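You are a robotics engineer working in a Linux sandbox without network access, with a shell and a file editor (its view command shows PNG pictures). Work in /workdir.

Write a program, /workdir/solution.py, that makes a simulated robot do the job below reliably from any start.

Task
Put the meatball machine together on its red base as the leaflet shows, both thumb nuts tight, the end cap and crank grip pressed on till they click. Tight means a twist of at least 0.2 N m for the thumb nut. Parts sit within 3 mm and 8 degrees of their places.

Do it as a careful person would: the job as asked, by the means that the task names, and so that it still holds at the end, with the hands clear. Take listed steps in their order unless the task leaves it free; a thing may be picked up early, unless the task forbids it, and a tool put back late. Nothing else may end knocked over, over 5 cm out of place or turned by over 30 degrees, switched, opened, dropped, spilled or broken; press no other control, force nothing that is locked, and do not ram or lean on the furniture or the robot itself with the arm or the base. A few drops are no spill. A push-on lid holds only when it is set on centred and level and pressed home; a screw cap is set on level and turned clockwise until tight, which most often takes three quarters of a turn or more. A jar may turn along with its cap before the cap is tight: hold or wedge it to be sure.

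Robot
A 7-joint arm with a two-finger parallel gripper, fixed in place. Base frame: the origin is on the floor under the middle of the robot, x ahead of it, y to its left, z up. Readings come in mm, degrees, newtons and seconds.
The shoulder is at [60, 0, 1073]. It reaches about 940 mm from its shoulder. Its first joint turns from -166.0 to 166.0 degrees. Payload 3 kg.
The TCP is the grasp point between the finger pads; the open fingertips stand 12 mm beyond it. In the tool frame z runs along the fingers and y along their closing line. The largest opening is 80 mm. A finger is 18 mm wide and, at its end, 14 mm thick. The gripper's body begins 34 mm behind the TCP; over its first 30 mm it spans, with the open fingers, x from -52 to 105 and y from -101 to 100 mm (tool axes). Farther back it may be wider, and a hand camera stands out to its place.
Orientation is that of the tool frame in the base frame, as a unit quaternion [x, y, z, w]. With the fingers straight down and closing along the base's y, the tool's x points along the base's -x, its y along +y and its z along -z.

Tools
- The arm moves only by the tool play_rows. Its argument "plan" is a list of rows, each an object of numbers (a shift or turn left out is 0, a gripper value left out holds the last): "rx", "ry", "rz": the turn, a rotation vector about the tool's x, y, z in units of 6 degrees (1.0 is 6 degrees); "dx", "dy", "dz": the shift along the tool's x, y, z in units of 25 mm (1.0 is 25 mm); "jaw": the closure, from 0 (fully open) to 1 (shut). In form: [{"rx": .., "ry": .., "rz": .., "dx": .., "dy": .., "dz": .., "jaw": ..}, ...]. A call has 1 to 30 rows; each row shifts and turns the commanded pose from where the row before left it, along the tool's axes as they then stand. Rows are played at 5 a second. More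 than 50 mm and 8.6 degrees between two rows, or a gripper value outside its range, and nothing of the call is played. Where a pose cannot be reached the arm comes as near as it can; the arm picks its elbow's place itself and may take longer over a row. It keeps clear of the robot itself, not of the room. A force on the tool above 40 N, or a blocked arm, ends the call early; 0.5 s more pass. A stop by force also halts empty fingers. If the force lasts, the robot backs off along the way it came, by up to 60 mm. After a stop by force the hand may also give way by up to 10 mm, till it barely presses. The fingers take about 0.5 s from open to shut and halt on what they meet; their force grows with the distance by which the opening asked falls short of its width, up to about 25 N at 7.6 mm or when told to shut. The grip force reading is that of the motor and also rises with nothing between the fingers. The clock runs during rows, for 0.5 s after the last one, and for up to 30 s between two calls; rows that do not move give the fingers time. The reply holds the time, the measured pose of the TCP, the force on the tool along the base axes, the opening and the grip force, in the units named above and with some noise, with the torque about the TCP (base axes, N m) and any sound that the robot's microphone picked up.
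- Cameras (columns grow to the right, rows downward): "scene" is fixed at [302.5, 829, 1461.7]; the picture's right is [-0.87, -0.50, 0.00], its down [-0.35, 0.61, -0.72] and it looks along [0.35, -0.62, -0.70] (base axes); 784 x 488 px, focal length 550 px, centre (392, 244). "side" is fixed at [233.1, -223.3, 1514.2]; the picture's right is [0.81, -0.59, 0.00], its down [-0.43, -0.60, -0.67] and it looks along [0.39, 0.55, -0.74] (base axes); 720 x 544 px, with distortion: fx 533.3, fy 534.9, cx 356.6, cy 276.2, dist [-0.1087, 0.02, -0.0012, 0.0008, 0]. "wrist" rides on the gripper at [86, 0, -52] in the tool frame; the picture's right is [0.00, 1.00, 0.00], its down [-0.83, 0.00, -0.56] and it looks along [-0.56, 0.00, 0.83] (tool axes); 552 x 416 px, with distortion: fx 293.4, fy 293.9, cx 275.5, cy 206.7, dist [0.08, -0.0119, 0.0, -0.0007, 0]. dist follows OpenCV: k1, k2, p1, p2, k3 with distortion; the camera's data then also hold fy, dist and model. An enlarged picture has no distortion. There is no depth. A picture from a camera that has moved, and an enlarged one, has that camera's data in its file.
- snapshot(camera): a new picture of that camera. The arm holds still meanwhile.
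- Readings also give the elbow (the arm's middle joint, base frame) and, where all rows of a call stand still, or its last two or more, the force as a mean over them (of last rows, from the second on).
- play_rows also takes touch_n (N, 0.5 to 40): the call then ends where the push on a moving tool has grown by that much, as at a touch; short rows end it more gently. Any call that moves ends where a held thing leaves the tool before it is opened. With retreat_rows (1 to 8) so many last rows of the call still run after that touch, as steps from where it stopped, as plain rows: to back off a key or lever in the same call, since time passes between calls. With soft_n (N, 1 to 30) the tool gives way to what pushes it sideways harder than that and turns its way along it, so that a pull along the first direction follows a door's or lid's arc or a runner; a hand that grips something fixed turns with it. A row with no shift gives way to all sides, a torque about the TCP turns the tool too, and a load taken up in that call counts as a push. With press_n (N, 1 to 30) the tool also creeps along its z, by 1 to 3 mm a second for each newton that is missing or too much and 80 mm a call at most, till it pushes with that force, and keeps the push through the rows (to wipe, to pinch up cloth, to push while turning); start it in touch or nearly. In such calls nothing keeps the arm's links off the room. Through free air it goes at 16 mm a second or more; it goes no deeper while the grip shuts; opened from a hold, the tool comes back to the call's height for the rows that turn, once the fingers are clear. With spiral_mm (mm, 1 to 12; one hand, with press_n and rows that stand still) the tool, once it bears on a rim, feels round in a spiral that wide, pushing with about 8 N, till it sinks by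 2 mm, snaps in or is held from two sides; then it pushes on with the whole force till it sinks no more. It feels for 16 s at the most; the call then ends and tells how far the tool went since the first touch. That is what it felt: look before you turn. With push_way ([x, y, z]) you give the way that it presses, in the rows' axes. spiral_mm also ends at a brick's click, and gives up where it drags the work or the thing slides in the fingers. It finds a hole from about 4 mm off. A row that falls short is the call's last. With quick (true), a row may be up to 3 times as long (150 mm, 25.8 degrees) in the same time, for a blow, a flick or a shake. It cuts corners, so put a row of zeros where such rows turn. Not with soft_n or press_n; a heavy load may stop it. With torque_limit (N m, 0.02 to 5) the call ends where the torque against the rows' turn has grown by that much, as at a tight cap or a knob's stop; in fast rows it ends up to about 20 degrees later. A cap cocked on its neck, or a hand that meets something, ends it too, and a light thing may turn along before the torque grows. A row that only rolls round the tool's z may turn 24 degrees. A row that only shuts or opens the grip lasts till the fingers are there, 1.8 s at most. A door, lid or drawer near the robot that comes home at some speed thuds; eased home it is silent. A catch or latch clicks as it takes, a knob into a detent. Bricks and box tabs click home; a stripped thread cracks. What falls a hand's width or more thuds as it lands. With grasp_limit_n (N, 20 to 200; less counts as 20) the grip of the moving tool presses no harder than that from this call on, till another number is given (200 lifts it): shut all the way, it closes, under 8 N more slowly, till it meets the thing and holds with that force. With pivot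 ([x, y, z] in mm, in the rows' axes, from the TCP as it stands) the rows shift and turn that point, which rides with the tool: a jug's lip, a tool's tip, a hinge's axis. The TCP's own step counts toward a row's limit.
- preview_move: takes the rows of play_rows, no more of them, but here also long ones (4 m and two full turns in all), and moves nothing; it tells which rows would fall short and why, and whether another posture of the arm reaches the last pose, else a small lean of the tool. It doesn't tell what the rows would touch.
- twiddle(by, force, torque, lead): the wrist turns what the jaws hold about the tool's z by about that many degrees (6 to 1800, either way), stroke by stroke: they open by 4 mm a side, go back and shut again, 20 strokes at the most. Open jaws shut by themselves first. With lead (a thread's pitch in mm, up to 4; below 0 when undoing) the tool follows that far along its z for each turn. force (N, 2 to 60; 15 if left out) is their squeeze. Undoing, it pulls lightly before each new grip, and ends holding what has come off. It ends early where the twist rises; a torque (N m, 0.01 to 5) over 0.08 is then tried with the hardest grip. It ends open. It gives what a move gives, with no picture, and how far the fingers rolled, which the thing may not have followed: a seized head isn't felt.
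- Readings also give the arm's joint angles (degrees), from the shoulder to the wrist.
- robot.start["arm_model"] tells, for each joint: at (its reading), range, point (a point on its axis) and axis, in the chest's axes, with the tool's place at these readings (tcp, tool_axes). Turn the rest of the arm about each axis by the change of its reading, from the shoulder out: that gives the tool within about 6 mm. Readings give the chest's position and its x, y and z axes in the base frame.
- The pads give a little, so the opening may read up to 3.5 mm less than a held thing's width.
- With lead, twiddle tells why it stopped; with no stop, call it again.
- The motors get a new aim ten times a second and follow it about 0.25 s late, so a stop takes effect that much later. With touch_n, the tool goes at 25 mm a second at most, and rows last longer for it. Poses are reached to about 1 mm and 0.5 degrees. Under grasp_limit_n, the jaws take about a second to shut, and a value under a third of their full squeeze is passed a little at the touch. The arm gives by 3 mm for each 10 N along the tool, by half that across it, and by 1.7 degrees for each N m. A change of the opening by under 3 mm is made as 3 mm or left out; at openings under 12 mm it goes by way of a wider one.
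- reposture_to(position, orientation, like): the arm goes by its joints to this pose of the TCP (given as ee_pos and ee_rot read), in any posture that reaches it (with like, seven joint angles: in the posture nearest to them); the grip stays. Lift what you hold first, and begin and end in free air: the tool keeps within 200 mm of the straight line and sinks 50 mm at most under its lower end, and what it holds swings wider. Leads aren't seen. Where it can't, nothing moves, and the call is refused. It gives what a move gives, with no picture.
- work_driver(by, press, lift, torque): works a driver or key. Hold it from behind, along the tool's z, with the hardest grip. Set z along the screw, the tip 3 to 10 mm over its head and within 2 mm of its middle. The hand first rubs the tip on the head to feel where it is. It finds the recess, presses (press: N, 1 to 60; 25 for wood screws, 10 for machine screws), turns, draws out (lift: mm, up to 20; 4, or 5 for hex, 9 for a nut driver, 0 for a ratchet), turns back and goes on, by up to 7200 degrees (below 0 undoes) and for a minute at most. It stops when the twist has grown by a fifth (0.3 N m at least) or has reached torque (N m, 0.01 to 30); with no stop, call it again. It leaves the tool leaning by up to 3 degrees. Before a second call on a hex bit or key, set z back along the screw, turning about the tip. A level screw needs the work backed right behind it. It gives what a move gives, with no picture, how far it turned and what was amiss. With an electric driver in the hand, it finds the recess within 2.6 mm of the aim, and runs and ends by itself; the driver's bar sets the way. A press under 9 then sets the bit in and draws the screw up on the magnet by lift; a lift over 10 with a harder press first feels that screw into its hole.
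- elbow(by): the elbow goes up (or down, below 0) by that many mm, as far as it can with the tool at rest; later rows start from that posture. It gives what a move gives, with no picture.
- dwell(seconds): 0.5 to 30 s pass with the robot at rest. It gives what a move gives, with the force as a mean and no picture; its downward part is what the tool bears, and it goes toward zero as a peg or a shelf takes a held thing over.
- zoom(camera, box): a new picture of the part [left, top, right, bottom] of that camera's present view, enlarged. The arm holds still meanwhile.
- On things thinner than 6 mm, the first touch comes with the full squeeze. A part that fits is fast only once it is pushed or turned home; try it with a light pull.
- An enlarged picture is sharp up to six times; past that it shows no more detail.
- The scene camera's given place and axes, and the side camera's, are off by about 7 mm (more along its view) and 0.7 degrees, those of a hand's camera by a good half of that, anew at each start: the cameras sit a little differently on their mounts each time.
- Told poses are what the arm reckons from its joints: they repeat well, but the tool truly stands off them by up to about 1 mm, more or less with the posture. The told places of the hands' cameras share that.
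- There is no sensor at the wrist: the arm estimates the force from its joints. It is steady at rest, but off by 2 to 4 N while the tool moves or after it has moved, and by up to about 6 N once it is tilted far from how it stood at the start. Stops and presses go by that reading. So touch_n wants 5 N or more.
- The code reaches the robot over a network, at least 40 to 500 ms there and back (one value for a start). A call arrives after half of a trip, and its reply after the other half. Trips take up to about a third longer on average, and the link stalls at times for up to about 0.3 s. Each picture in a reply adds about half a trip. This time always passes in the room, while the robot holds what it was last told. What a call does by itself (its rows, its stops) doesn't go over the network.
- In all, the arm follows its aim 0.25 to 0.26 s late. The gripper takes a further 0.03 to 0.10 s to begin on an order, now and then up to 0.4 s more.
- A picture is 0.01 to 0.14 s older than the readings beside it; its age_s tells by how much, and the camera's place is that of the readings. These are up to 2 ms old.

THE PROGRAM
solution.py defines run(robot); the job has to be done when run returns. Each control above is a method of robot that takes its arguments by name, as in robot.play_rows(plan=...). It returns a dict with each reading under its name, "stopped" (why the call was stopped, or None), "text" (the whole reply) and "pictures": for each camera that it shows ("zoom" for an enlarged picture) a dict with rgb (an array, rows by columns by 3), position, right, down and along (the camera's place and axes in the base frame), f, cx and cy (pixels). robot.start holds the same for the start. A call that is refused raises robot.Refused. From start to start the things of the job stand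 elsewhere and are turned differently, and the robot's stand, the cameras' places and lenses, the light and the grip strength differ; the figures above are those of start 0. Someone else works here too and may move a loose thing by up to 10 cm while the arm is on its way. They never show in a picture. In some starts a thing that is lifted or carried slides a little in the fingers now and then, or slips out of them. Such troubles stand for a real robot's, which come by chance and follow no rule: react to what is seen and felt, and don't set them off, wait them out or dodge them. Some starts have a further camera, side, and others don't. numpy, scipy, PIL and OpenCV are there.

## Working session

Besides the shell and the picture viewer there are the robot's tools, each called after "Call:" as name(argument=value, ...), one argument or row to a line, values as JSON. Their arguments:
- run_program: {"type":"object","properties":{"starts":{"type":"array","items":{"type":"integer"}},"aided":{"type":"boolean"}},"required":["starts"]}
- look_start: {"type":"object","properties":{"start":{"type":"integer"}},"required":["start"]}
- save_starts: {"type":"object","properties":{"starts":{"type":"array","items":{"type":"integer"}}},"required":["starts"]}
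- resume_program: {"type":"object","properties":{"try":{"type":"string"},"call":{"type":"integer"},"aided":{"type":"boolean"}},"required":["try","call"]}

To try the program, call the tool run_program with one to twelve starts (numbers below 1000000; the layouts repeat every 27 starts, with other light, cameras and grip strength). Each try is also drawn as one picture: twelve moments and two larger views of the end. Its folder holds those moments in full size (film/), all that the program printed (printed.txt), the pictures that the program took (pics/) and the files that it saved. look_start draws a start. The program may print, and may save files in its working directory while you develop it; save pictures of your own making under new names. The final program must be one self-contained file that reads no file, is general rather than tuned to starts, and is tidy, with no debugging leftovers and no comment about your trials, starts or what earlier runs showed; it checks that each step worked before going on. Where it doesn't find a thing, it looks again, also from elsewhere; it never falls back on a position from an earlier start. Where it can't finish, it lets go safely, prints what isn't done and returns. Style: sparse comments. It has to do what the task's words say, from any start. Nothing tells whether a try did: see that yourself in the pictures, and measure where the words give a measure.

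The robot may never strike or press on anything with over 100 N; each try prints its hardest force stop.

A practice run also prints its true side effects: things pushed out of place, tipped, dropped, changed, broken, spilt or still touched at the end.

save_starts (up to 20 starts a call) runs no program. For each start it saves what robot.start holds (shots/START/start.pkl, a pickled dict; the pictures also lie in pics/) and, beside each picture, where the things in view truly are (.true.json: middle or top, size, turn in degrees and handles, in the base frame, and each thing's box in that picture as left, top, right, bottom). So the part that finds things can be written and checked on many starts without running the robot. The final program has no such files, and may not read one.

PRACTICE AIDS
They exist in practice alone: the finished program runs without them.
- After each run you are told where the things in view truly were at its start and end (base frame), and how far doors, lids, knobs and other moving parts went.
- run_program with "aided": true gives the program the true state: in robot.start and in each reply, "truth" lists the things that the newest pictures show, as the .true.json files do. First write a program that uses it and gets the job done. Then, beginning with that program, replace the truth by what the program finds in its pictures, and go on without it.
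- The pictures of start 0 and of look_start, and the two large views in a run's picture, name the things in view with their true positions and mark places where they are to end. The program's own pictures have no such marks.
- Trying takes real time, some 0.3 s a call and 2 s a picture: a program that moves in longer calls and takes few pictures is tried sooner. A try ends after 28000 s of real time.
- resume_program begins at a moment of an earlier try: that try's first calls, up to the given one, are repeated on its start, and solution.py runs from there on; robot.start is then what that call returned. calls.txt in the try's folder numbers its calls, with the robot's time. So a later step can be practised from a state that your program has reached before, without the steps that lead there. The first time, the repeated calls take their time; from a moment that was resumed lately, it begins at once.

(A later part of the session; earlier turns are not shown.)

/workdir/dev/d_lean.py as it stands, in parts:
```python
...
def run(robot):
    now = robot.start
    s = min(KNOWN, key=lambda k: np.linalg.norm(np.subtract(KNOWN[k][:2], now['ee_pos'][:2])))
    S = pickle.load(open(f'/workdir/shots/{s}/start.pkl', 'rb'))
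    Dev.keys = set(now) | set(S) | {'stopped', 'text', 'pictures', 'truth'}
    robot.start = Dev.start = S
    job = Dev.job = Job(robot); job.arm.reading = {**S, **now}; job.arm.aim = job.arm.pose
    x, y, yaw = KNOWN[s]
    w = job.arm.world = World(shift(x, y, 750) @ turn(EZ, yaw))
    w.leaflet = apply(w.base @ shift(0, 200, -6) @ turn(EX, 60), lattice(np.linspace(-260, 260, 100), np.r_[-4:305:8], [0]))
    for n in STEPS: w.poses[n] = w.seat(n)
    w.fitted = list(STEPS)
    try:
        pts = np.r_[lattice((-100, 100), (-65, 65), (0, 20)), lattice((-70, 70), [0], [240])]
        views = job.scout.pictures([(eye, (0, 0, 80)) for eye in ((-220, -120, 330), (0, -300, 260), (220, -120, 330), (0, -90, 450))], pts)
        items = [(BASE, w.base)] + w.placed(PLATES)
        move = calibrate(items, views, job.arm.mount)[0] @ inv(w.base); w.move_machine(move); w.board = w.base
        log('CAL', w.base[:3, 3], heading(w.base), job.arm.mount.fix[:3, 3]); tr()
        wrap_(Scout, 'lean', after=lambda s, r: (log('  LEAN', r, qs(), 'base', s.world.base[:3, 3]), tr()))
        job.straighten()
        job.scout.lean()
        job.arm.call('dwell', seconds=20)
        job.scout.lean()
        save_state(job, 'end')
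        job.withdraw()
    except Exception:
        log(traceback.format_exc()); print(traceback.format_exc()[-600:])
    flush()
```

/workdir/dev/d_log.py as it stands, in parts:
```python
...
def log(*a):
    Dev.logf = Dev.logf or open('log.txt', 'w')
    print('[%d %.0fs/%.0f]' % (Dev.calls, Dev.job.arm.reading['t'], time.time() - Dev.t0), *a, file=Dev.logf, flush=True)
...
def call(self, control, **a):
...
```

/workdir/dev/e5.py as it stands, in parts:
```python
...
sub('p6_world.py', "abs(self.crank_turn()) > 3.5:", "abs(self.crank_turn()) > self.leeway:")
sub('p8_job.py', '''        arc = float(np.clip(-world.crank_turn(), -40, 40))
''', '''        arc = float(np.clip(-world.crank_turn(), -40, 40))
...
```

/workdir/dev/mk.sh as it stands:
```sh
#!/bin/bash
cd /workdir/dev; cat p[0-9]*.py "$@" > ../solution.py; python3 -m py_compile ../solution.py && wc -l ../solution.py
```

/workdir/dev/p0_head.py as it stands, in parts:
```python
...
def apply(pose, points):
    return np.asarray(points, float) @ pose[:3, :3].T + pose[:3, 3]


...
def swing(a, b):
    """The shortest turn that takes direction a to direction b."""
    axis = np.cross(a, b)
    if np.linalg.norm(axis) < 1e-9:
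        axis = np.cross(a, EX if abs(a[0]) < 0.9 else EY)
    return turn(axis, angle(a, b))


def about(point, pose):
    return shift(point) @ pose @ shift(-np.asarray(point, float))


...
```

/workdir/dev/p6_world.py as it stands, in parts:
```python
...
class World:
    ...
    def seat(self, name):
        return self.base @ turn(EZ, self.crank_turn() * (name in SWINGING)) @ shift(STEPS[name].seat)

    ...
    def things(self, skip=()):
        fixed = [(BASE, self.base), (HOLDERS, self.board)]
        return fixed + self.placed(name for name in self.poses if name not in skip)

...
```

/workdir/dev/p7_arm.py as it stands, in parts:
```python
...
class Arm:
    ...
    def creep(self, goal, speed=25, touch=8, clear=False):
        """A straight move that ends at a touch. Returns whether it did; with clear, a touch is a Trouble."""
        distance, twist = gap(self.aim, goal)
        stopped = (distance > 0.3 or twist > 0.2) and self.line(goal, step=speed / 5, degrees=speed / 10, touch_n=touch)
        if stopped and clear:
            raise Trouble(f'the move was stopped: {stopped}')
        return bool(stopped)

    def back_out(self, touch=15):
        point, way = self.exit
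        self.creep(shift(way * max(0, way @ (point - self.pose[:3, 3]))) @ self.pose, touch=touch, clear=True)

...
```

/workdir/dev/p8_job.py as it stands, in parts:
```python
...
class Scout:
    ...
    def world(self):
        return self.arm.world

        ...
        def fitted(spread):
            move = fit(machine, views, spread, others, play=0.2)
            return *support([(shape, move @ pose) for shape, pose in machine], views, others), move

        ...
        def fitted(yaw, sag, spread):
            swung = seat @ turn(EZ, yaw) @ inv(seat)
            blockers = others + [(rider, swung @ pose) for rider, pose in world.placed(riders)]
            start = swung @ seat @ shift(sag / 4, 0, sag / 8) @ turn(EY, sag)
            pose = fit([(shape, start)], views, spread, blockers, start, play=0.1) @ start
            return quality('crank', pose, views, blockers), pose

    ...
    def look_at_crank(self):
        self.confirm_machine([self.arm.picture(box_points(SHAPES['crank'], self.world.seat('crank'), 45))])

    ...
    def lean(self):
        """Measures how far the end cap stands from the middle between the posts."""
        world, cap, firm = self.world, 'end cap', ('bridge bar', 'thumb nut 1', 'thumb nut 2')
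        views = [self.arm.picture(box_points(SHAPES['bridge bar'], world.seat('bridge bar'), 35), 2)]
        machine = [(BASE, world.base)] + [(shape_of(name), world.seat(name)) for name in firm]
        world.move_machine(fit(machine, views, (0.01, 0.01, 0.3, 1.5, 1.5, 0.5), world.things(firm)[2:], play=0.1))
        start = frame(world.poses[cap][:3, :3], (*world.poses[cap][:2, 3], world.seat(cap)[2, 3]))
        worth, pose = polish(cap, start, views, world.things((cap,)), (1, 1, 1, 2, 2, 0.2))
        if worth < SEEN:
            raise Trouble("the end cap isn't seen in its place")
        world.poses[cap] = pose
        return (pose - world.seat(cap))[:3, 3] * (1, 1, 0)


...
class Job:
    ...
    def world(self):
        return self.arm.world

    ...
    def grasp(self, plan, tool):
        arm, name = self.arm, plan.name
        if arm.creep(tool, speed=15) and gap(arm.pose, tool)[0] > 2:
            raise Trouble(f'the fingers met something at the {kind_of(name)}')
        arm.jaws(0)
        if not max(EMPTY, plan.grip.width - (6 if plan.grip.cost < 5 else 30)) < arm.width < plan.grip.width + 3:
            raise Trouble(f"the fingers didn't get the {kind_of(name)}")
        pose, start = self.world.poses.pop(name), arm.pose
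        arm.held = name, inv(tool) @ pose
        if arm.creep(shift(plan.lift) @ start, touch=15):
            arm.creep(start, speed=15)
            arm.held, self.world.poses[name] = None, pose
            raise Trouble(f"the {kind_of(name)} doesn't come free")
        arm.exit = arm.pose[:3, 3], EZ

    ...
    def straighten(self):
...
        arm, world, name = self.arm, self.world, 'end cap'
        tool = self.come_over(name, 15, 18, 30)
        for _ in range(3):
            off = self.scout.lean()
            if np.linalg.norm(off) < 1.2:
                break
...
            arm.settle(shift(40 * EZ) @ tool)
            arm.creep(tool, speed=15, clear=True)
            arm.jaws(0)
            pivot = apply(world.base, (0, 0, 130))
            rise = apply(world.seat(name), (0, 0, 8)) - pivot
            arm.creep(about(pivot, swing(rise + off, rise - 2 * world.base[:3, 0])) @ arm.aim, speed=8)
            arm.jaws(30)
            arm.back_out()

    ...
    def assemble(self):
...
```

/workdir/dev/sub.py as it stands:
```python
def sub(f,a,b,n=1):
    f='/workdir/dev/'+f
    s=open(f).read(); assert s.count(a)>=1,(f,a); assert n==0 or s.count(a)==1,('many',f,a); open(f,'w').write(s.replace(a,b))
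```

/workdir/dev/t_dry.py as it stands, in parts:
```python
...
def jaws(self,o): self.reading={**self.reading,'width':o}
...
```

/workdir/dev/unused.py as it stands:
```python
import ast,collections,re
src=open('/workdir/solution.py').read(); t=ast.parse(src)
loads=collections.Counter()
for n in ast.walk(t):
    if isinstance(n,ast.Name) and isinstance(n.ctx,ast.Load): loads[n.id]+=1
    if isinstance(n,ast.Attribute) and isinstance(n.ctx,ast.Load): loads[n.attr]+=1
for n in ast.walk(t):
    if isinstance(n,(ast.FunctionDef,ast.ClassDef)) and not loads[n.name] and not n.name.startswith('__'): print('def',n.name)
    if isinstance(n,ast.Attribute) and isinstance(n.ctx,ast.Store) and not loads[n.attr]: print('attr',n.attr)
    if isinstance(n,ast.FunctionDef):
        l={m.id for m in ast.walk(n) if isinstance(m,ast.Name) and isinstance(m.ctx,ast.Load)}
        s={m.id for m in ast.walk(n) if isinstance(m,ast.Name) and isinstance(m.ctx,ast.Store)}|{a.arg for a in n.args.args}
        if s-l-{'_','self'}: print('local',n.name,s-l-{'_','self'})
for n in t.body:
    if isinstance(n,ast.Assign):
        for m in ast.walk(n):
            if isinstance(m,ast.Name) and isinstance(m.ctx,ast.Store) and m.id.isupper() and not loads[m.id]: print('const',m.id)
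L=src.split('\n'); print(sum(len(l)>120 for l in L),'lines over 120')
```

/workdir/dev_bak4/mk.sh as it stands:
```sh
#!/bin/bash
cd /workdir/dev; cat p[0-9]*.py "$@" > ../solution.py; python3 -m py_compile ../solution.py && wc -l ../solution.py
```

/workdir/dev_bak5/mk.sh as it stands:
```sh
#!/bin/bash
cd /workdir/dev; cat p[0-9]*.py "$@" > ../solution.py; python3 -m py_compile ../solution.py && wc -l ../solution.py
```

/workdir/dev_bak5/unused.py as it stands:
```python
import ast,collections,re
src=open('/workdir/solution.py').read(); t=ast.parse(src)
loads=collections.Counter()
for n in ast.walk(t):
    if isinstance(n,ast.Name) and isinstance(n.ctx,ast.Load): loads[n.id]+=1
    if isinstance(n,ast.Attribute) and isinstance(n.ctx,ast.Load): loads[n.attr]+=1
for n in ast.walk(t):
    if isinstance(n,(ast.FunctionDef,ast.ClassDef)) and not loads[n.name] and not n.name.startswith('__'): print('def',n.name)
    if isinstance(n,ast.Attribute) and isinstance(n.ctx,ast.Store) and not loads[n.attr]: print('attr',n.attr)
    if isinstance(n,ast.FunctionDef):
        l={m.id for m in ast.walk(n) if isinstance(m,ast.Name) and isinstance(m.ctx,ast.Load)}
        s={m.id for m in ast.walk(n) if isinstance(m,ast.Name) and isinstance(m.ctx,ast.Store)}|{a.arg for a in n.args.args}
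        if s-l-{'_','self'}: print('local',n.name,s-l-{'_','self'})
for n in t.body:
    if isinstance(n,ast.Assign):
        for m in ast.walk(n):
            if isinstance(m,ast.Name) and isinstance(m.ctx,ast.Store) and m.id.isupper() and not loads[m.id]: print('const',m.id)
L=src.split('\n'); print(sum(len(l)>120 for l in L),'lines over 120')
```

Call:
resume_program(
  try="046_start81",
  call=669,
  aided=true,
)

```text
start 81: the program ran to its end; ended at 1336 s after 49 calls; force stops 0; side effects: none; picture: runs/049_start81/film.png
truly, at the start (base frame, mm): catch cup middle [552.0, 344.0, 767.0], turned 41.0 degrees; carrier plate middle [618.0, 210.0, 766.0], turned -90.0 degrees; nozzle middle [624.0, 474.0, 766.0], turned 174.0 degrees; die plate middle [576.0, 557.0, 762.0], turned -82.0 degrees; barrel middle [548.0, 479.0, 776.0], turned -151.0 degrees; feed spindle middle [782.0, 532.0, 765.0], turned -119.0 degrees; hopper middle [816.0, 476.0, 765.0], turned 170.0 degrees; bridge bar middle [552.0, 210.0, 766.0], turned -90.0 degrees; bearing bush middle [604.0, 69.0, 762.0], turned -144.0 degrees; crank middle [701.0, 76.0, 767.0], turned 149.0 degrees; thumb nut middle [830.0, 105.0, 757.0], turned -118.0 degrees; thumb nut middle [633.0, -65.0, 757.0], turned 70.0 degrees; end cap middle [517.0, -38.0, 749.0], turned 95.0 degrees; crank grip middle [821.0, -16.0, 761.0], turned 63.0 degrees; blue work board middle [690.0, 210.0, 760.0], turned -90.0 degrees; machine base middle [725.0, 210.0, 844.0], turned -90.0 degrees
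truly, at the end (base frame, mm): catch cup middle [725.0, 209.0, 783.0], turned -64.0 degrees; carrier plate middle [726.0, 209.0, 826.0], turned -90.0 degrees; nozzle middle [726.0, 209.0, 830.0], turned -127.0 degrees; barrel middle [727.0, 209.0, 865.0], turned 157.0 degrees; feed spindle middle [727.0, 209.0, 904.0], turned -92.0 degrees; hopper middle [726.0, 208.0, 898.0], turned -109.0 degrees; bridge bar middle [726.0, 209.0, 922.0], turned 90.0 degrees; bearing bush middle [726.0, 209.0, 931.0], turned -63.0 degrees; crank middle [726.0, 177.0, 959.0], turned -91.0 degrees; thumb nut middle [725.0, 144.0, 933.0], turned -159.0 degrees; thumb nut middle [725.0, 276.0, 933.0], turned 55.0 degrees; end cap middle [727.0, 209.0, 963.0], turned -105.0 degrees; crank grip middle [725.0, 144.0, 971.0], turned -69.0 degrees; machine base middle [725.0, 210.0, 844.0], turned -90.0 degrees; blue work board middle [690.0, 210.0, 760.0], turned -90.0 degrees; machine leaflet middle [1009.0, 302.0, 873.0], turned -82.0 degrees
```

```bash
cd $(ls -d /workdir/runs/* | tail -1); pwd; cut -c1-400 log.txt | grep -v "reposture_to\|picture v"
```

```text
/workdir/runs/049_start81
[20 1285s/27] CAL [725.2 209.3 749.7] -90.02146289721517 [-3.3  0.4 -5. ]
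[20 1285s/27] TRUE [725.0, 210.0, 844.0] [('end cap', [727.0, 208.0, 963.0], -104.0, 2), ('crank', [727.0, 175.0, 959.0], -91.0, 3), ('crank grip', [726.0, 142.0, 971.0], -70.0, 3), ('feed spindle', [727.0, 209.0, 904.0], -91.0, 2), ('bearing bush', [727.0, 209.0, 931.0], -63.0, 1), ('die plate', [726.0, 210.0, 844.0], -91.0, 0), ('thumb nut', [725.0, 144.0, 933.0], -159.0, 0), ('thumb nut', [725.
[21 1289s/30]     play_rows 1 {} (-11.6 -19.5 381.1 | 4.4 -11.9 yaw -81) F [ 1.7  0.  -0.9] Tz 0.01 w 30.0  
[23 1291s/33]   sight True 0.54/1812 moved [-0.3 -0.1  1.4] total [-0.3 -0.1  1.4] 0.1
[23 1291s/33]   crank True (0.9 0.9 193.8 | 2.8 -2.1 yaw -1) err [-1.2 -1.8  1.3] tilt 3 [(-91.0, 3)]
[23 1291s/33]   INSPECT end cap up 0.4 q 68 61 60 66 (1.0 0.3 203.9 | 0.6 0.5 yaw -0) err [-0.3 -1.1  0. ] tilt 2 [([727.0, 208.0, 963.0], -104.0)]
[27 1291s/37]   LEAN [ 1. -2. -0.] 69 base [724.8 209.9 751.8]
[27 1291s/37] TRUE [725.0, 210.0, 844.0] [('end cap', [727.0, 208.0, 963.0], -104.0, 2), ('crank', [727.0, 175.0, 959.0], -91.0, 3), ('crank grip', [726.0, 142.0, 971.0], -70.0, 3), ('feed spindle', [727.0, 209.0, 904.0], -91.0, 2), ('bearing bush', [727.0, 209.0, 931.0], -63.0, 1), ('die plate', [726.0, 210.0, 844.0], -91.0, 0), ('thumb nut', [725.0, 144.0, 933.0], -159.0, 0), ('thumb nut', [725.
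[28 1295s/39]     play_rows 1 {} (2.0 0.8 258.2 | -0.3 0.0 yaw -150) F [ 2.6  1.6 -1.9] Tz 0.06 w 30.0  
[29 1299s/42]     play_rows 14 {'touch_n': 8} (2.0 1.3 217.1 | -0.3 0.0 yaw -150) F [ 2.1  0.5 -0.4] Tz 0.22 w 30.0  
[30 1300s/47]     play_rows 1 {} (1.9 1.3 217.3 | 0.1 0.5 yaw -150) F [2.2 0.5 0. ] Tz 0.17 w 17.2  
[31 1301s/60]     play_rows 4 {'touch_n': 8} (-0.6 0.5 217.2 | 2.6 0.9 yaw -150) F [ 2.2 -1.8 -0.3] Tz 0.08 w 17.2  
[32 1302s/66]     play_rows 1 {} (-2.2 -0.1 217.2 | 2.6 0.9 yaw -150) F [ 1.6  0.8 -0.2] Tz -0.01 w 30.2  
[33 1305s/69]     play_rows 8 {'touch_n': 15} (-2.0 -0.4 255.3 | 2.6 0.9 yaw -150) F [ 1.6  0.9 -3.5] Tz -0.09 w 30.2  
[37 1305s/72]   LEAN [ 1.   0.3 -0. ] 70 base [724.7 209.5 752.2]
[37 1305s/72] TRUE [725.0, 210.0, 844.0] [('end cap', [727.0, 209.0, 963.0], -105.0, 0), ('crank', [726.0, 177.0, 959.0], -91.0, 3), ('crank grip', [725.0, 144.0, 971.0], -69.0, 3), ('feed spindle', [727.0, 209.0, 904.0], -92.0, 0), ('bearing bush', [726.0, 209.0, 931.0], -63.0, 1), ('die plate', [727.0, 209.0, 844.0], -92.0, 0), ('thumb nut', [725.0, 144.0, 933.0], -159.0, 0), ('thumb nut', [725.
[41 1305s/76]   LEAN [ 0.9  0.7 -0. ] 69 base [724.7 209.4 752.4]
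[41 1305s/76] TRUE [725.0, 210.0, 844.0] [('end cap', [727.0, 209.0, 963.0], -105.0, 0), ('crank', [726.0, 177.0, 959.0], -91.0, 3), ('crank grip', [725.0, 144.0, 971.0], -69.0, 3), ('feed spindle', [727.0, 209.0, 904.0], -92.0, 0), ('bearing bush', [726.0, 209.0, 931.0], -63.0, 1), ('die plate', [727.0, 209.0, 844.0], -92.0, 0), ('thumb nut', [725.0, 144.0, 933.0], -159.0, 0), ('thumb nut', [725.
[42 1330s/97]     dwell 0 {'seconds': 20} (-2.4 -0.3 254.5 | 2.6 0.9 yaw -150) F [ 1.6  0.9 -3.3] Tz -0.1 w 30.2  
[46 1330s/100]   LEAN [ 0.8  0.8 -0. ] 69 base [724.7 209.5 752.4]
[46 1330s/100] TRUE [725.0, 210.0, 844.0] [('end cap', [727.0, 209.0, 963.0], -105.0, 0), ('crank', [726.0, 177.0, 959.0], -91.0, 3), ('crank grip', [725.0, 144.0, 971.0], -69.0, 3), ('feed spindle', [727.0, 209.0, 904.0], -92.0, 0), ('bearing bush', [726.0, 209.0, 931.0], -63.0, 1), ('die plate', [727.0, 209.0, 844.0], -92.0, 0), ('thumb nut', [725.0, 144.0, 933.0], -159.0, 0), ('thumb nut', [725
[46 1330s/100] ADVANCE end grip force 0.0
[46 1330s/100] RECOVER
[47 1333s/102]     dwell 0 {'seconds': 0.5} (-2.4 -0.3 254.5 | 2.6 0.9 yaw -150) F [ 1.5  1.1 -3.2] Tz -0.11 w 30.2  
[48 1334s/103]     play_rows 1 {'touch_n': 25} (-2.5 -0.4 255.7 | 2.6 0.9 yaw -150) F [ 2.2  1.3 -3.5] Tz -0.14 w 30.2  
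```

```bash
cd /workdir/dev; python3 - <<'EOF'
from sub import sub
sub('p8_job.py', "(0.01, 0.01, 0.3, 1.5, 1.5, 0.5), world.things(firm)", "(0.01, 0.01, 0.3, 1.5, 1.5, 0.1), world.things(firm)")
sub('p8_job.py', "if np.linalg.norm(off) < 1.2:", "if np.linalg.norm(off) < 1.5:")
sub('p8_job.py', """            arm.jaws(0)
            pivot = apply(world.base, (0, 0, 130))
            rise = apply(world.seat(name), (0, 0, 8)) - pivot
            arm.creep(about(pivot, swing(rise + off, rise - 2 * world.base[:3, 0])) @ arm.aim, speed=8)
            arm.jaws(30)
            arm.back_out()
""", """            arm.jaws(0)
            pivot = apply(world.base, (0, 0, 130))
            rise = apply(world.seat(name), (0, 0, 8)) - pivot
            beyond = rise - 2 * world.base[:3, 0]  # the crank's weight draws the top back
            arm.creep(about(pivot, swing(rise + off, beyond)) @ arm.aim, speed=8)
            arm.jaws(30)
            arm.back_out()
            self.scout.look_at_crank()
""")
sub('d_lean.py', """        job.straighten()
        job.scout.lean()
        job.arm.call('dwell', seconds=20)
""", """        w.fitted.remove('crank grip'); job.arm.heard = 'click'
        job.assemble()
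        log('FITTED', len(w.fitted))
        job.arm.call('dwell', seconds=20)
""")
EOF
./mk.sh d_log.py d_lean.py; sed -n '/def straighten/,/def shove_machine/p' p8_job.py
```

```text
2635 ../solution.py
    def straighten(self):
        """Sets the spindle upright by its cap, since pressing the crank grip on can lever it over in its bearings."""
        arm, world, name = self.arm, self.world, 'end cap'
        tool = self.come_over(name, 15, 18, 30)
        for _ in range(3):
            off = self.scout.lean()
            if np.linalg.norm(off) < 1.5:
                break
            tool = frame(tool[:3, :3], apply(world.poses[name], (0, 0, 15)))
            arm.settle(shift(40 * EZ) @ tool)
            arm.creep(tool, speed=15, clear=True)
            arm.jaws(0)
            pivot = apply(world.base, (0, 0, 130))
            rise = apply(world.seat(name), (0, 0, 8)) - pivot
            beyond = rise - 2 * world.base[:3, 0]  # the crank's weight draws the top back
            arm.creep(about(pivot, swing(rise + off, beyond)) @ arm.aim, speed=8)
            arm.jaws(30)
            arm.back_out()
            self.scout.look_at_crank()

    def shove_machine(self, shove):
```

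Call:
resume_program(
  try="046_start81",
  call=669,
  aided=true,
)

```text
start 81: the program ran to its end; ended at 1352 s after 55 calls; force stops 0; side effects: none; picture: runs/050_start81/film.png
truly, at the start (base frame, mm): catch cup middle [552.0, 344.0, 767.0], turned 41.0 degrees; carrier plate middle [618.0, 210.0, 766.0], turned -90.0 degrees; nozzle middle [624.0, 474.0, 766.0], turned 174.0 degrees; die plate middle [576.0, 557.0, 762.0], turned -82.0 degrees; barrel middle [548.0, 479.0, 776.0], turned -151.0 degrees; feed spindle middle [782.0, 532.0, 765.0], turned -119.0 degrees; hopper middle [816.0, 476.0, 765.0], turned 170.0 degrees; bridge bar middle [552.0, 210.0, 766.0], turned -90.0 degrees; bearing bush middle [604.0, 69.0, 762.0], turned -144.0 degrees; crank middle [701.0, 76.0, 767.0], turned 149.0 degrees; thumb nut middle [830.0, 105.0, 757.0], turned -118.0 degrees; thumb nut middle [633.0, -65.0, 757.0], turned 70.0 degrees; end cap middle [517.0, -38.0, 749.0], turned 95.0 degrees; crank grip middle [821.0, -16.0, 761.0], turned 63.0 degrees; blue work board middle [690.0, 210.0, 760.0], turned -90.0 degrees; machine base middle [725.0, 210.0, 844.0], turned -90.0 degrees
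truly, at the end (base frame, mm): catch cup middle [725.0, 209.0, 783.0], turned -64.0 degrees; carrier plate middle [726.0, 209.0, 826.0], turned -90.0 degrees; nozzle middle [726.0, 209.0, 830.0], turned -127.0 degrees; barrel middle [727.0, 208.0, 865.0], turned 158.0 degrees; feed spindle middle [727.0, 209.0, 904.0], turned -91.0 degrees; hopper middle [727.0, 208.0, 898.0], turned -109.0 degrees; bridge bar middle [726.0, 209.0, 922.0], turned 90.0 degrees; bearing bush middle [726.0, 209.0, 931.0], turned -61.0 degrees; crank middle [726.0, 177.0, 959.0], turned -91.0 degrees; thumb nut middle [725.0, 144.0, 933.0], turned -159.0 degrees; thumb nut middle [725.0, 276.0, 933.0], turned 55.0 degrees; end cap middle [726.0, 210.0, 963.0], turned -104.0 degrees; crank grip middle [725.0, 144.0, 971.0], turned -69.0 degrees; machine base middle [725.0, 210.0, 844.0], turned -90.0 degrees; blue work board middle [690.0, 210.0, 760.0], turned -90.0 degrees; machine leaflet middle [1009.0, 302.0, 873.0], turned -82.0 degrees
```

```bash
cd $(ls -d /workdir/runs/* | tail -1); pwd; cut -c1-260 log.txt | grep -v "reposture_to\|picture v"
```

```text
/workdir/runs/050_start81
[20 1285s/28] CAL [725.7 209.3 750.2] -90.02627101659355 [-3.1  1.  -4.8]
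[20 1285s/28] TRUE [725.0, 210.0, 844.0] [('end cap', [727.0, 208.0, 963.0], -104.0, 2), ('crank', [727.0, 175.0, 959.0], -91.0, 3), ('crank grip', [726.0, 142.0, 971.0], -70.0, 3), ('feed spindle', [727.0, 209.0, 904.0], -91.0, 2), ('bearing bush', [727.0, 20
[20 1285s/28] ADVANCE crank grip grip force 0.1
[21 1289s/30]     play_rows 1 {} (-11.6 -19.4 380.3 | 4.6 -11.8 yaw -81) F [ 2.1 -0.5 -0.3] Tz 0.02 w 0.0  
[23 1291s/34]   sight True 0.53/772 moved [0.7 0.1 0.4] total [0.7 0.1 0.4] -0.3
[23 1291s/34]   crank True (1.6 0.7 193.7 | 3.0 -2.1 yaw -1) err [ 0.4 -1.5  0.7] tilt 3 [(-91.0, 3)]
[23 1291s/34]   INSPECT crank grip up -2.1 q 63 52 49 62 (66.5 -0.2 198.4 | 3.2 0.4 yaw 0) err [ 1.3 -0.3 -1.1] tilt 3 [([726.0, 142.0, 971.0], -70.0)]
[24 1295s/37]     play_rows 9 {'touch_n': 8} (69.5 0.6 255.7 | 0.2 0.0 yaw -165) F [ 2.  -0.1 -1.5] Tz 0.1 w 0.0  
[25 1297s/47]     play_rows 4 {'touch_n': 8} (69.3 1.2 253.8 | 0.2 0.0 yaw -165) F [ 1.8 -0.7 -0.8] Tz 0.09 w 0.0 stopped in row 4: TOUCH 
[26 1298s/54]     play_rows 2 {} (69.3 1.1 263.9 | 0.2 0.0 yaw -165) F [ 1.1  1.5 -0.8] Tz 0.01 w 0.0  
[27 1300s/56]     play_rows 7 {'touch_n': 15} (69.3 0.4 297.2 | 0.2 0.0 yaw -165) F [ 1.5  0.3 -1.4] Tz 0.04 w 0.0  
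[28 1300s/57]   sight True 0.54/783 moved [-0.2  0.   0.2] total [0.5 0.2 0.6] -0.6
[28 1300s/57]   crank True (1.3 0.3 193.7 | 3.0 -1.0 yaw -0) err [-0.1 -1.2  0.9] tilt 3 [(-91.0, 3)]
[28 1300s/57]   INSPECT crank grip up -3.1 q 61 52 48 61 (67.5 0.4 197.4 | 2.8 0.2 yaw 1) err [ 1.9 -0.1 -1.9] tilt 3 [([726.0, 142.0, 971.0], -70.0)]
[29 1302s/59]     play_rows 1 {} (69.4 0.7 296.7 | 0.2 0.0 yaw -164) F [ 1.6  0.2 -1.4] Tz 0.03 w 30.0  
[32 1308s/66]   sight True 0.52/2098 moved [-0.   0.5  0.5] total [0.5 0.6 1.1] 0.4
[32 1308s/66]   crank True (1.7 1.1 193.5 | 3.1 0.0 yaw -1) err [0.4 0.2 1.1] tilt 3 [(-91.0, 3)]
[32 1308s/66]   INSPECT end cap up -0.3 q 56 63 60 63 (0.6 0.8 203.2 | 1.0 0.2 yaw -1) err [ 0.1  0.5 -0.5] tilt 2 [([727.0, 208.0, 963.0], -104.0)]
[36 1308s/70]   LEAN [ 1.3 -1.7 -0. ] 74 base [726.2 209.5 751.2]
[36 1308s/70] TRUE [725.0, 210.0, 844.0] [('end cap', [727.0, 208.0, 963.0], -104.0, 2), ('crank', [727.0, 175.0, 959.0], -91.0, 3), ('crank grip', [726.0, 142.0, 971.0], -70.0, 3), ('feed spindle', [727.0, 209.0, 904.0], -91.0, 2), ('bearing bush', [727.0, 20
[37 1312s/72]     play_rows 1 {} (1.3 0.9 257.7 | -0.3 -0.3 yaw -46) F [ 1.5 -0.3 -2. ] Tz 0.16 w 30.0  
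[38 1315s/75]     play_rows 14 {'touch_n': 8} (1.7 1.1 216.8 | -0.3 -0.3 yaw -46) F [ 2.8  1.2 -1.3] Tz 0.03 w 30.0  
[39 1316s/81]     play_rows 1 {} (1.7 0.8 217.4 | -0.3 -0.3 yaw -46) F [ 2.3  1.6 -1.5] Tz 0.0 w 16.9  
[40 1318s/95]     play_rows 4 {'touch_n': 8} (-1.6 -0.2 217.4 | 2.6 0.8 yaw -46) F [ 2.4 -2.8 -3.6] Tz -0.03 w 16.9  
[41 1319s/102]     play_rows 1 {} (-2.4 -0.6 217.4 | 2.6 0.8 yaw -46) F [ 2.7  0.  -3.5] Tz 0.02 w 29.9  
[42 1322s/105]     play_rows 8 {'touch_n': 15} (-3.0 -1.4 256.4 | 2.6 0.8 yaw -46) F [ 1.6  0.5 -2. ] Tz -0.12 w 29.9  
[43 1322s/106]   sight True 0.42/2503 0.42/2503 moved [0.6 0.1 0.2] total [0.4 0.6 1.3] 0.5
[43 1322s/106]   crank True (-0.1 0.7 193.7 | 3.0 -0.4 yaw -1) err [0.4 0.6 1.6] tilt 4 [(-91.0, 4)]
[47 1322s/110]   LEAN [0.6 0.3 0. ] 56 74 base [726.3 209.5 751.4]
[47 1322s/110] TRUE [725.0, 210.0, 844.0] [('end cap', [726.0, 210.0, 963.0], -104.0, 1), ('crank', [726.0, 177.0, 959.0], -91.0, 4), ('crank grip', [725.0, 144.0, 971.0], -69.0, 4), ('feed spindle', [727.0, 209.0, 904.0], -91.0, 1), ('bearing bush', [726.0, 2
[47 1322s/110] FITTED 14
[48 1346s/127]     dwell 0 {'seconds': 20} (-3.0 -1.5 256.3 | 2.6 0.8 yaw -46) F [ 1.4  0.5 -2. ] Tz -0.12 w 29.9  
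[52 1346s/130]   LEAN [ 0.6  0.4 -0. ] 74 base [726.3 209.5 751.4]
[52 1346s/130] TRUE [725.0, 210.0, 844.0] [('end cap', [726.0, 210.0, 963.0], -104.0, 1), ('crank', [726.0, 177.0, 959.0], -91.0, 4), ('crank grip', [725.0, 144.0, 971.0], -69.0, 4), ('feed spindle', [727.0, 209.0, 904.0], -91.0, 1), ('bearing bush', [726.0, 2
[52 1346s/130] ADVANCE end grip force 0.1
[52 1346s/130] RECOVER
[53 1349s/132]     dwell 0 {'seconds': 0.5} (-3.0 -1.6 256.3 | 2.6 0.8 yaw -46) F [ 1.5  0.4 -2. ] Tz -0.12 w 29.9  
[54 1350s/133]     play_rows 1 {'touch_n': 25} (-3.0 -1.7 257.6 | 2.6 0.8 yaw -46) F [ 1.7  0.2 -2.4] Tz -0.11 w 29.9  
```

```bash
cd /workdir/dev; python3 - <<'EOF'
from sub import sub
sub('p8_job.py', "beyond = rise - 2 * world.base[:3, 0]  # the crank's weight draws the top back", "beyond = rise - world.base[:3, 0]  # the crank's weight draws the top back a little")
EOF
./mk.sh d_log.py d_lean.py
```

```text
2635 ../solution.py
```

Call:
resume_program(
  try="046_start81",
  call=669,
  aided=true,
)

```text
start 81: the program ran to its end; ended at 1349 s after 55 calls; force stops 0; side effects: none; picture: runs/051_start81/film.png
truly, at the start (base frame, mm): catch cup middle [552.0, 344.0, 767.0], turned 41.0 degrees; carrier plate middle [618.0, 210.0, 766.0], turned -90.0 degrees; nozzle middle [624.0, 474.0, 766.0], turned 174.0 degrees; die plate middle [576.0, 557.0, 762.0], turned -82.0 degrees; barrel middle [548.0, 479.0, 776.0], turned -151.0 degrees; feed spindle middle [782.0, 532.0, 765.0], turned -119.0 degrees; hopper middle [816.0, 476.0, 765.0], turned 170.0 degrees; bridge bar middle [552.0, 210.0, 766.0], turned -90.0 degrees; bearing bush middle [604.0, 69.0, 762.0], turned -144.0 degrees; crank middle [701.0, 76.0, 767.0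], turned 149.0 degrees; thumb nut middle [830.0, 105.0, 757.0], turned -118.0 degrees; thumb nut middle [633.0, -65.0, 757.0], turned 70.0 degrees; end cap middle [517.0, -38.0, 749.0], turned 95.0 degrees; crank grip middle [821.0, -16.0, 761.0], turned 63.0 degrees; blue work board middle [690.0, 210.0, 760.0], turned -90.0 degrees; machine base middle [725.0, 210.0, 844.0], turned -90.0 degrees
truly, at the end (base frame, mm): catch cup middle [725.0, 209.0, 783.0], turned -64.0 degrees; carrier plate middle [726.0, 209.0, 826.0], turned -90.0 degrees; nozzle middle [726.0, 210.0, 830.0], turned -127.0 degrees; barrel middle [726.0, 209.0, 865.0], turned 158.0 degrees; feed spindle middle [727.0, 209.0, 904.0], turned -91.0 degrees; hopper middle [726.0, 209.0, 898.0], turned -109.0 degrees; bridge bar middle [726.0, 209.0, 922.0], turned 90.0 degrees; bearing bush middle [726.0, 209.0, 931.0], turned -63.0 degrees; crank middle [726.0, 177.0, 959.0], turned -91.0 degrees; thumb nut middle [725.0, 144.0, 933.0], turned -159.0 degrees; thumb nut middle [725.0, 276.0, 933.0], turned 55.0 degrees; end cap middle [726.0, 209.0, 963.0], turned -104.0 degrees; crank grip middle [725.0, 144.0, 971.0], turned -69.0 degrees; machine base middle [725.0, 210.0, 844.0], turned -90.0 degrees; blue work board middle [690.0, 210.0, 760.0], turned -90.0 degrees; machine leaflet middle [1009.0, 302.0, 873.0], turned -82.0 degrees
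```

```bash
cd $(ls -d /workdir/runs/* | tail -1); pwd; cut -c1-260 log.txt | grep "LEAN\|TRUE\|TROUBLE\|FITTED"; cd /workdir/dev; ./mk.sh; python3 unused.py; cp ../solution.py final_v5.txt; cd ..; python3 -c "import solution; print('ok')"; grep -n "open(\|pickle\|truth" solution.py | head
```

```text
/workdir/runs/051_start81
[20 1285s/28] TRUE [725.0, 210.0, 844.0] [('end cap', [727.0, 208.0, 963.0], -104.0, 2), ('crank', [727.0, 175.0, 959.0], -91.0, 3), ('crank grip', [726.0, 142.0, 971.0], -70.0, 3), ('feed spindle', [727.0, 209.0, 904.0], -91.0, 2), ('bearing bush', [727.0, 20
[36 1305s/72]   LEAN [ 0.9 -2.2 -0. ] 69 base [724.8 209.3 751.3]
[36 1305s/72] TRUE [725.0, 210.0, 844.0] [('end cap', [727.0, 208.0, 963.0], -104.0, 2), ('crank', [727.0, 175.0, 959.0], -91.0, 3), ('crank grip', [726.0, 142.0, 971.0], -70.0, 3), ('feed spindle', [727.0, 209.0, 904.0], -91.0, 2), ('bearing bush', [727.0, 20
[47 1319s/116]   LEAN [ 0.7 -0.3 -0. ] 65 72 base [724.6 208.9 751.5]
[47 1319s/116] TRUE [725.0, 210.0, 844.0] [('end cap', [726.0, 209.0, 963.0], -104.0, 0), ('crank', [726.0, 177.0, 959.0], -91.0, 4), ('crank grip', [725.0, 144.0, 971.0], -69.0, 4), ('feed spindle', [727.0, 209.0, 904.0], -91.0, 0), ('bearing bush', [726.0, 2
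[47 1319s/116] FITTED 14
[52 1343s/136]   LEAN [ 0.7 -0.1 -0. ] 70 base [724.5 208.9 751.5]
[52 1343s/136] TRUE [725.0, 210.0, 844.0] [('end cap', [726.0, 209.0, 963.0], -104.0, 0), ('crank', [726.0, 177.0, 959.0], -91.0, 4), ('crank grip', [725.0, 144.0, 971.0], -69.0, 4), ('feed spindle', [727.0, 209.0, 904.0], -91.0, 0), ('bearing bush', [726.0, 2
2469 ../solution.py
0 lines over 120
ok
```

Call:
run_program(
  starts=[101,104,107,113,123,127],
)

```text
start 101: the program ran to its end; ended at 1135 s after 699 calls; force stops 0; side effects: none; picture: runs/052_start101/film.png
truly, at the start (base frame, mm): catch cup middle [112.0, 687.0, 767.0], turned 41.0 degrees; carrier plate middle [288.0, 444.0, 766.0], turned -45.0 degrees; nozzle middle [99.0, 580.0, 768.0], turned -45.0 degrees; die plate middle [-23.0, 618.0, 756.0], turned 80.0 degrees; barrel middle [146.0, 512.0, 776.0], turned 125.0 degrees; feed spindle middle [147.0, 456.0, 758.0], turned 115.0 degrees; hopper middle [247.0, 749.0, 765.0], turned -23.0 degrees; bridge bar middle [242.0, 397.0, 766.0], turned -45.0 degrees; bearing bush middle [584.0, 331.0, 762.0], turned 64.0 degrees; crank middle [420.0, 245.0, 767.0], turned -141.0 degrees; thumb nut middle [506.0, 253.0, 757.0], turned -4.0 degrees; thumb nut middle [401.0, 339.0, 757.0], turned 47.0 degrees; end cap middle [453.0, 182.0, 758.0], turned -103.0 degrees; crank grip middle [434.0, 602.0, 761.0], turned 33.0 degrees
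truly, at the end (base frame, mm): catch cup middle [364.0, 519.0, 783.0], turned -78.0 degrees; carrier plate middle [365.0, 519.0, 826.0], turned -44.0 degrees; nozzle middle [365.0, 518.0, 830.0], turned -134.0 degrees; die plate middle [365.0, 518.0, 844.0], turned 138.0 degrees; barrel middle [365.0, 518.0, 865.0], turned 50.0 degrees; feed spindle middle [365.0, 519.0, 904.0], turned -42.0 degrees; hopper middle [366.0, 519.0, 898.0], turned -57.0 degrees; bridge bar middle [365.0, 519.0, 922.0], turned -44.0 degrees; bearing bush middle [365.0, 519.0, 931.0], turned -144.0 degrees; crank middle [390.0, 497.0, 959.0], turned -41.0 degrees; thumb nut middle [317.0, 565.0, 933.0], turned -153.0 degrees; thumb nut middle [412.0, 474.0, 933.0], turned 8.0 degrees; end cap middle [366.0, 518.0, 963.0], turned -83.0 degrees; crank grip middle [415.0, 475.0, 971.0], turned 86.0 degrees; machine base middle [364.0, 519.0, 844.0], turned -44.0 degrees; blue work board middle [340.0, 495.0, 760.0], turned -45.0 degrees
The machine is put together.

start 104: the program ran to its end; ended at 1331 s after 770 calls; force stops 0; side effects: none; picture: runs/052_start104/film.png
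truly, at the start (base frame, mm): catch cup middle [181.0, 594.0, 767.0], turned 133.0 degrees; carrier plate middle [289.0, 515.0, 766.0], turned -45.0 degrees; nozzle middle [105.0, 805.0, 766.0], turned 123.0 degrees; die plate middle [31.0, 735.0, 764.0], turned -79.0 degrees; barrel middle [214.0, 699.0, 776.0], turned 70.0 degrees; feed spindle middle [352.0, 642.0, 781.0], turned 95.0 degrees; hopper middle [289.0, 783.0, 765.0], turned 161.0 degrees; bridge bar middle [242.0, 468.0, 766.0], turned -45.0 degrees; bearing bush middle [488.0, 685.0, 752.0], turned -39.0 degrees; crank middle [552.0, 528.0, 767.0], turned -122.0 degrees; thumb nut middle [352.0, 406.0, 757.0], turned 67.0 degrees; thumb nut middle [496.0, 577.0, 757.0], turned -122.0 degrees; end cap middle [453.0, 264.0, 758.0], turned -54.0 degrees; crank grip middle [488.0, 331.0, 761.0], turned 100.0 degrees
truly, at the end (base frame, mm): catch cup middle [340.0, 590.0, 783.0], turned 102.0 degrees; carrier plate middle [340.0, 591.0, 826.0], turned -45.0 degrees; nozzle middle [339.0, 591.0, 830.0], turned 78.0 degrees; die plate middle [339.0, 591.0, 844.0], turned 137.0 degrees; barrel middle [339.0, 591.0, 865.0], turned 85.0 degrees; feed spindle middle [340.0, 591.0, 904.0], turned -45.0 degrees; hopper middle [340.0, 590.0, 898.0], turned -34.0 degrees; bridge bar middle [340.0, 591.0, 922.0], turned -45.0 degrees; bearing bush middle [340.0, 592.0, 931.0], turned 0.0 degrees; crank middle [364.0, 568.0, 959.0], turned -45.0 degrees; thumb nut middle [386.0, 544.0, 933.0], turned 21.0 degrees; thumb nut middle [293.0, 638.0, 933.0], turned -126.0 degrees; end cap middle [341.0, 591.0, 963.0], turned -97.0 degrees; crank grip middle [387.0, 545.0, 971.0], turned 31.0 degrees; machine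 base middle [339.0, 591.0, 844.0], turned -45.0 degrees; blue work board middle [338.0, 566.0, 760.0], turned -45.0 degrees
The machine is put together.

start 107: the program ran to its end; ended at 211 s after 252 calls; force stops 0; side effects: fm grip on the floor; picture: runs/052_start107/film.png
truly, at the start (base frame, mm): catch cup middle [226.0, 594.0, 767.0], turned -45.0 degrees; carrier plate middle [359.0, 515.0, 766.0], turned -45.0 degrees; nozzle middle [179.0, 760.0, 766.0], turned 105.0 degrees; die plate middle [124.0, 592.0, 754.0], turned -44.0 degrees; barrel middle [297.0, 665.0, 776.0], turned -45.0 degrees; feed spindle middle [278.0, 630.0, 765.0], turned -146.0 degrees; hopper middle [350.0, 746.0, 765.0], turned -45.0 degrees; bridge bar middle [313.0, 468.0, 766.0], turned -45.0 degrees; bearing bush middle [509.0, 648.0, 762.0], turned 43.0 degrees; crank middle [679.0, 463.0, 767.0], turned -27.0 degrees; thumb nut middle [624.0, 551.0, 757.0], turned 119.0 degrees; thumb nut middle [588.0, 429.0, 757.0], turned 65.0 degrees; end cap middle [476.0, 226.0, 748.0], turned -179.0 degrees; crank grip middle [583.0, 584.0, 761.0], turned -13.0 degrees; machine base middle [435.0, 590.0, 844.0], turned -45.0 degrees; blue work board middle [410.0, 566.0, 760.0], turned -45.0 degrees
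truly, at the end (base frame, mm): catch cup middle [226.0, 594.0, 767.0], turned -45.0 degrees; carrier plate middle [359.0, 515.0, 766.0], turned -45.0 degrees; nozzle middle [179.0, 760.0, 766.0], turned 105.0 degrees; die plate middle [124.0, 592.0, 754.0], turned -44.0 degrees; barrel middle [297.0, 665.0, 776.0], turned -45.0 degrees; feed spindle middle [278.0, 630.0, 765.0], turned -146.0 degrees; hopper middle [350.0, 746.0, 765.0], turned -45.0 degrees; bridge bar middle [313.0, 468.0, 766.0], turned -45.0 degrees; bearing bush middle [509.0, 648.0, 762.0], turned 43.0 degrees; crank middle [679.0, 463.0, 767.0], turned -27.0 degrees; thumb nut middle [624.0, 551.0, 757.0], turned 119.0 degrees; thumb nut middle [588.0, 429.0, 757.0], turned 65.0 degrees; end cap middle [476.0, 226.0, 748.0], turned -179.0 degrees; crank grip middle [206.0, 143.0, 11.0], turned 111.0 degrees; blue work board middle [410.0, 566.0, 760.0], turned -45.0 degrees; machine base middle [435.0, 590.0, 844.0], turned -45.0 degrees
catch cup: the crank grip has swung in the fingers
catch cup: the crank grip can't be set down as it is held
catch cup: the crank grip can't be set down as it is held
catch cup: the crank grip can't be set down as it is held
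catch cup: the crank grip can't be set down as it is held
catch cup: the crank grip can't be set down as it is held
catch cup: the crank grip can't be set down as it is held
catch cup: the crank grip can't be set down as it is held
catch cup: the crank grip can't be set down as it is held
catch cup: the crank grip can't be set down as it is held
catch cup: the crank grip can't be set down as it is held
catch cup: the crank grip can't be set down as it is held
catch cup: the crank grip can't be set down as it is held
catch cup: the crank grip can't be set down as it is held
catch cup: the crank grip can't be set down as it is held
catch cup: the crank grip can't be set down as it is held
catch cup: the crank grip can't be set down as it is held
catch cup: the crank grip can't be set down as it is held
catch cup: the crank grip can't be set down as it is held
Stopped: the catch cup couldn't be fitted.
Not fitted: catch cup, carrier plate, nozzle, die plate, barrel, feed spindle, hopper, bridge bar, bearing bush, thumb nut 1, thumb nut 2, crank, end cap, crank grip.

start 113: the program ran to its end; ended at 1036 s after 629 calls; force stops 0; side effects: none; picture: runs/052_start113/film.png
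truly, at the start (base frame, mm): catch cup middle [358.0, 389.0, 762.0], turned 106.0 degrees; carrier plate middle [468.0, 260.0, 766.0], turned -90.0 degrees; nozzle middle [430.0, 490.0, 768.0], turned -90.0 degrees; die plate middle [650.0, 438.0, 759.0], turned 82.0 degrees; barrel middle [354.0, 509.0, 766.0], turned -37.0 degrees; feed spindle middle [563.0, 420.0, 765.0], turned 143.0 degrees; hopper middle [538.0, 586.0, 765.0], turned -174.0 degrees; bridge bar middle [402.0, 260.0, 766.0], turned -90.0 degrees; bearing bush middle [691.0, 82.0, 762.0], turned -157.0 degrees; crank middle [390.0, 108.0, 767.0], turned 141.0 degrees; thumb nut middle [552.0, 78.0, 757.0], turned 101.0 degrees; thumb nut middle [638.0, 17.0, 757.0], turned 123.0 degrees; end cap middle [430.0, -40.0, 758.0], turned -90.0 degrees; crank grip middle [564.0, 16.0, 761.0], turned 66.0 degrees; machine base middle [575.0, 260.0, 844.0], turned -90.0 degrees; blue work board middle [540.0, 260.0, 760.0], turned -90.0 degrees
truly, at the end (base frame, mm): catch cup middle [575.0, 260.0, 783.0], turned 177.0 degrees; carrier plate middle [575.0, 259.0, 826.0], turned -90.0 degrees; nozzle middle [576.0, 260.0, 830.0], turned -131.0 degrees; die plate middle [575.0, 260.0, 844.0], turned 95.0 degrees; barrel middle [575.0, 259.0, 865.0], turned -98.0 degrees; feed spindle middle [576.0, 259.0, 904.0], turned -90.0 degrees; hopper middle [575.0, 259.0, 898.0], turned -9.0 degrees; bridge bar middle [576.0, 259.0, 922.0], turned -90.0 degrees; bearing bush middle [576.0, 259.0, 931.0], turned 138.0 degrees; crank middle [576.0, 226.0, 959.0], turned -90.0 degrees; thumb nut middle [575.0, 194.0, 933.0], turned 111.0 degrees; thumb nut middle [575.0, 326.0, 933.0], turned 84.0 degrees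; end cap middle [576.0, 258.0, 963.0], turned -76.0 degrees; crank grip middle [576.0, 193.0, 971.0], turned -83.0 degrees; machine base middle [575.0, 260.0, 844.0], turned -90.0 degrees; blue work board middle [540.0, 260.0, 760.0], turned -90.0 degrees
bridge bar: the bridge bar slipped out of the fingers
The machine is put together.

start 123: the program ran to its end; ended at 1488 s after 792 calls; force stops 0; side effects: none; picture: runs/052_start123/film.png
truly, at the start (base frame, mm): catch cup middle [146.0, 562.0, 767.0], turned -166.0 degrees; carrier plate middle [324.0, 479.0, 766.0], turned -45.0 degrees; nozzle middle [221.0, 757.0, 766.0], turned 37.0 degrees; die plate middle [162.0, 682.0, 759.0], turned 105.0 degrees; barrel middle [419.0, 690.0, 776.0], turned -125.0 degrees; feed spindle middle [139.0, 855.0, 755.0], turned -32.0 degrees; hopper middle [315.0, 711.0, 765.0], turned -45.0 degrees; bridge bar middle [277.0, 433.0, 766.0], turned -45.0 degrees; bearing bush middle [495.0, 296.0, 762.0], turned -100.0 degrees; crank middle [566.0, 436.0, 767.0], turned 52.0 degrees; thumb nut middle [501.0, 368.0, 757.0], turned 6.0 degrees; thumb nut middle [561.0, 536.0, 757.0], turned -142.0 degrees; end cap middle [538.0, 275.0, 758.0], turned -92.0 degrees; crank grip middle [497.0, 449.0, 761.0], turned -29.0 degrees; blue work board middle [375.0, 530.0, 760.0], turned -45.0 degrees
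truly, at the end (base frame, mm): catch cup middle [399.0, 556.0, 783.0], turned 105.0 degrees; carrier plate middle [399.0, 556.0, 826.0], turned -45.0 degrees; nozzle middle [400.0, 557.0, 830.0], turned 97.0 degrees; die plate middle [400.0, 557.0, 844.0], turned 41.0 degrees; barrel middle [400.0, 557.0, 865.0], turned 26.0 degrees; feed spindle middle [401.0, 556.0, 904.0], turned -46.0 degrees; hopper middle [400.0, 558.0, 898.0], turned -42.0 degrees; bridge bar middle [400.0, 556.0, 922.0], turned -45.0 degrees; bearing bush middle [400.0, 557.0, 931.0], turned -44.0 degrees; crank middle [424.0, 533.0, 959.0], turned -46.0 degrees; thumb nut middle [446.0, 509.0, 933.0], turned 57.0 degrees; thumb nut middle [352.0, 602.0, 933.0], turned 70.0 degrees; end cap middle [401.0, 556.0, 963.0], turned 163.0 degrees; crank grip middle [447.0, 509.0, 971.0], turned -72.0 degrees; machine base middle [399.0, 556.0, 844.0], turned -45.0 degrees; blue work board middle [375.0, 530.0, 760.0], turned -45.0 degrees
feed spindle: the fingers met something at the feed spindle
feed spindle: the fingers met something at the feed spindle
feed spindle: the feed spindle slipped out of the fingers
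The machine is put together.

start 127: the program ran to its end; ended at 1024 s after 643 calls; force stops 0; side effects: none; picture: runs/052_start127/film.png
truly, at the start (base frame, mm): catch cup middle [480.0, 360.0, 767.0], turned -90.0 degrees; carrier plate middle [518.0, 210.0, 766.0], turned -90.0 degrees; nozzle middle [531.0, 453.0, 766.0], turned -136.0 degrees; die plate middle [404.0, 512.0, 749.0], turned 6.0 degrees; barrel middle [718.0, 229.0, 776.0], turned 4.0 degrees; feed spindle middle [563.0, 616.0, 773.0], turned 43.0 degrees; hopper middle [695.0, 449.0, 765.0], turned -95.0 degrees; bridge bar middle [452.0, 210.0, 766.0], turned -90.0 degrees; bearing bush middle [462.0, 60.0, 762.0], turned 23.0 degrees; crank middle [687.0, 28.0, 767.0], turned -145.0 degrees; thumb nut middle [704.0, -45.0, 757.0], turned -105.0 degrees; thumb nut middle [724.0, 141.0, 757.0], turned -101.0 degrees; end cap middle [571.0, -90.0, 758.0], turned 161.0 degrees; crank grip middle [540.0, -20.0, 761.0], turned -25.0 degrees; blue work board middle [590.0, 210.0, 760.0], turned -90.0 degrees; machine base middle [625.0, 210.0, 844.0], turned -90.0 degrees
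truly, at the end (base frame, mm): catch cup middle [625.0, 211.0, 783.0], turned 180.0 degrees; carrier plate middle [626.0, 210.0, 826.0], turned -90.0 degrees; nozzle middle [626.0, 210.0, 830.0], turned -71.0 degrees; die plate middle [626.0, 210.0, 844.0], turned 86.0 degrees; barrel middle [626.0, 209.0, 865.0], turned -54.0 degrees; feed spindle middle [626.0, 210.0, 904.0], turned -90.0 degrees; hopper middle [626.0, 210.0, 898.0], turned -125.0 degrees; bridge bar middle [625.0, 210.0, 922.0], turned -90.0 degrees; bearing bush middle [626.0, 210.0, 931.0], turned 92.0 degrees; crank middle [625.0, 177.0, 959.0], turned -91.0 degrees; thumb nut middle [625.0, 145.0, 933.0], turned -38.0 degrees; thumb nut middle [625.0, 277.0, 933.0], turned 127.0 degrees; end cap middle [626.0, 210.0, 963.0], turned 162.0 degrees; crank grip middle [625.0, 144.0, 971.0], turned -6.0 degrees; machine base middle [625.0, 211.0, 844.0], turned -90.0 degrees; blue work board middle [590.0, 210.0, 760.0], turned -90.0 degrees
The machine is put together.
```

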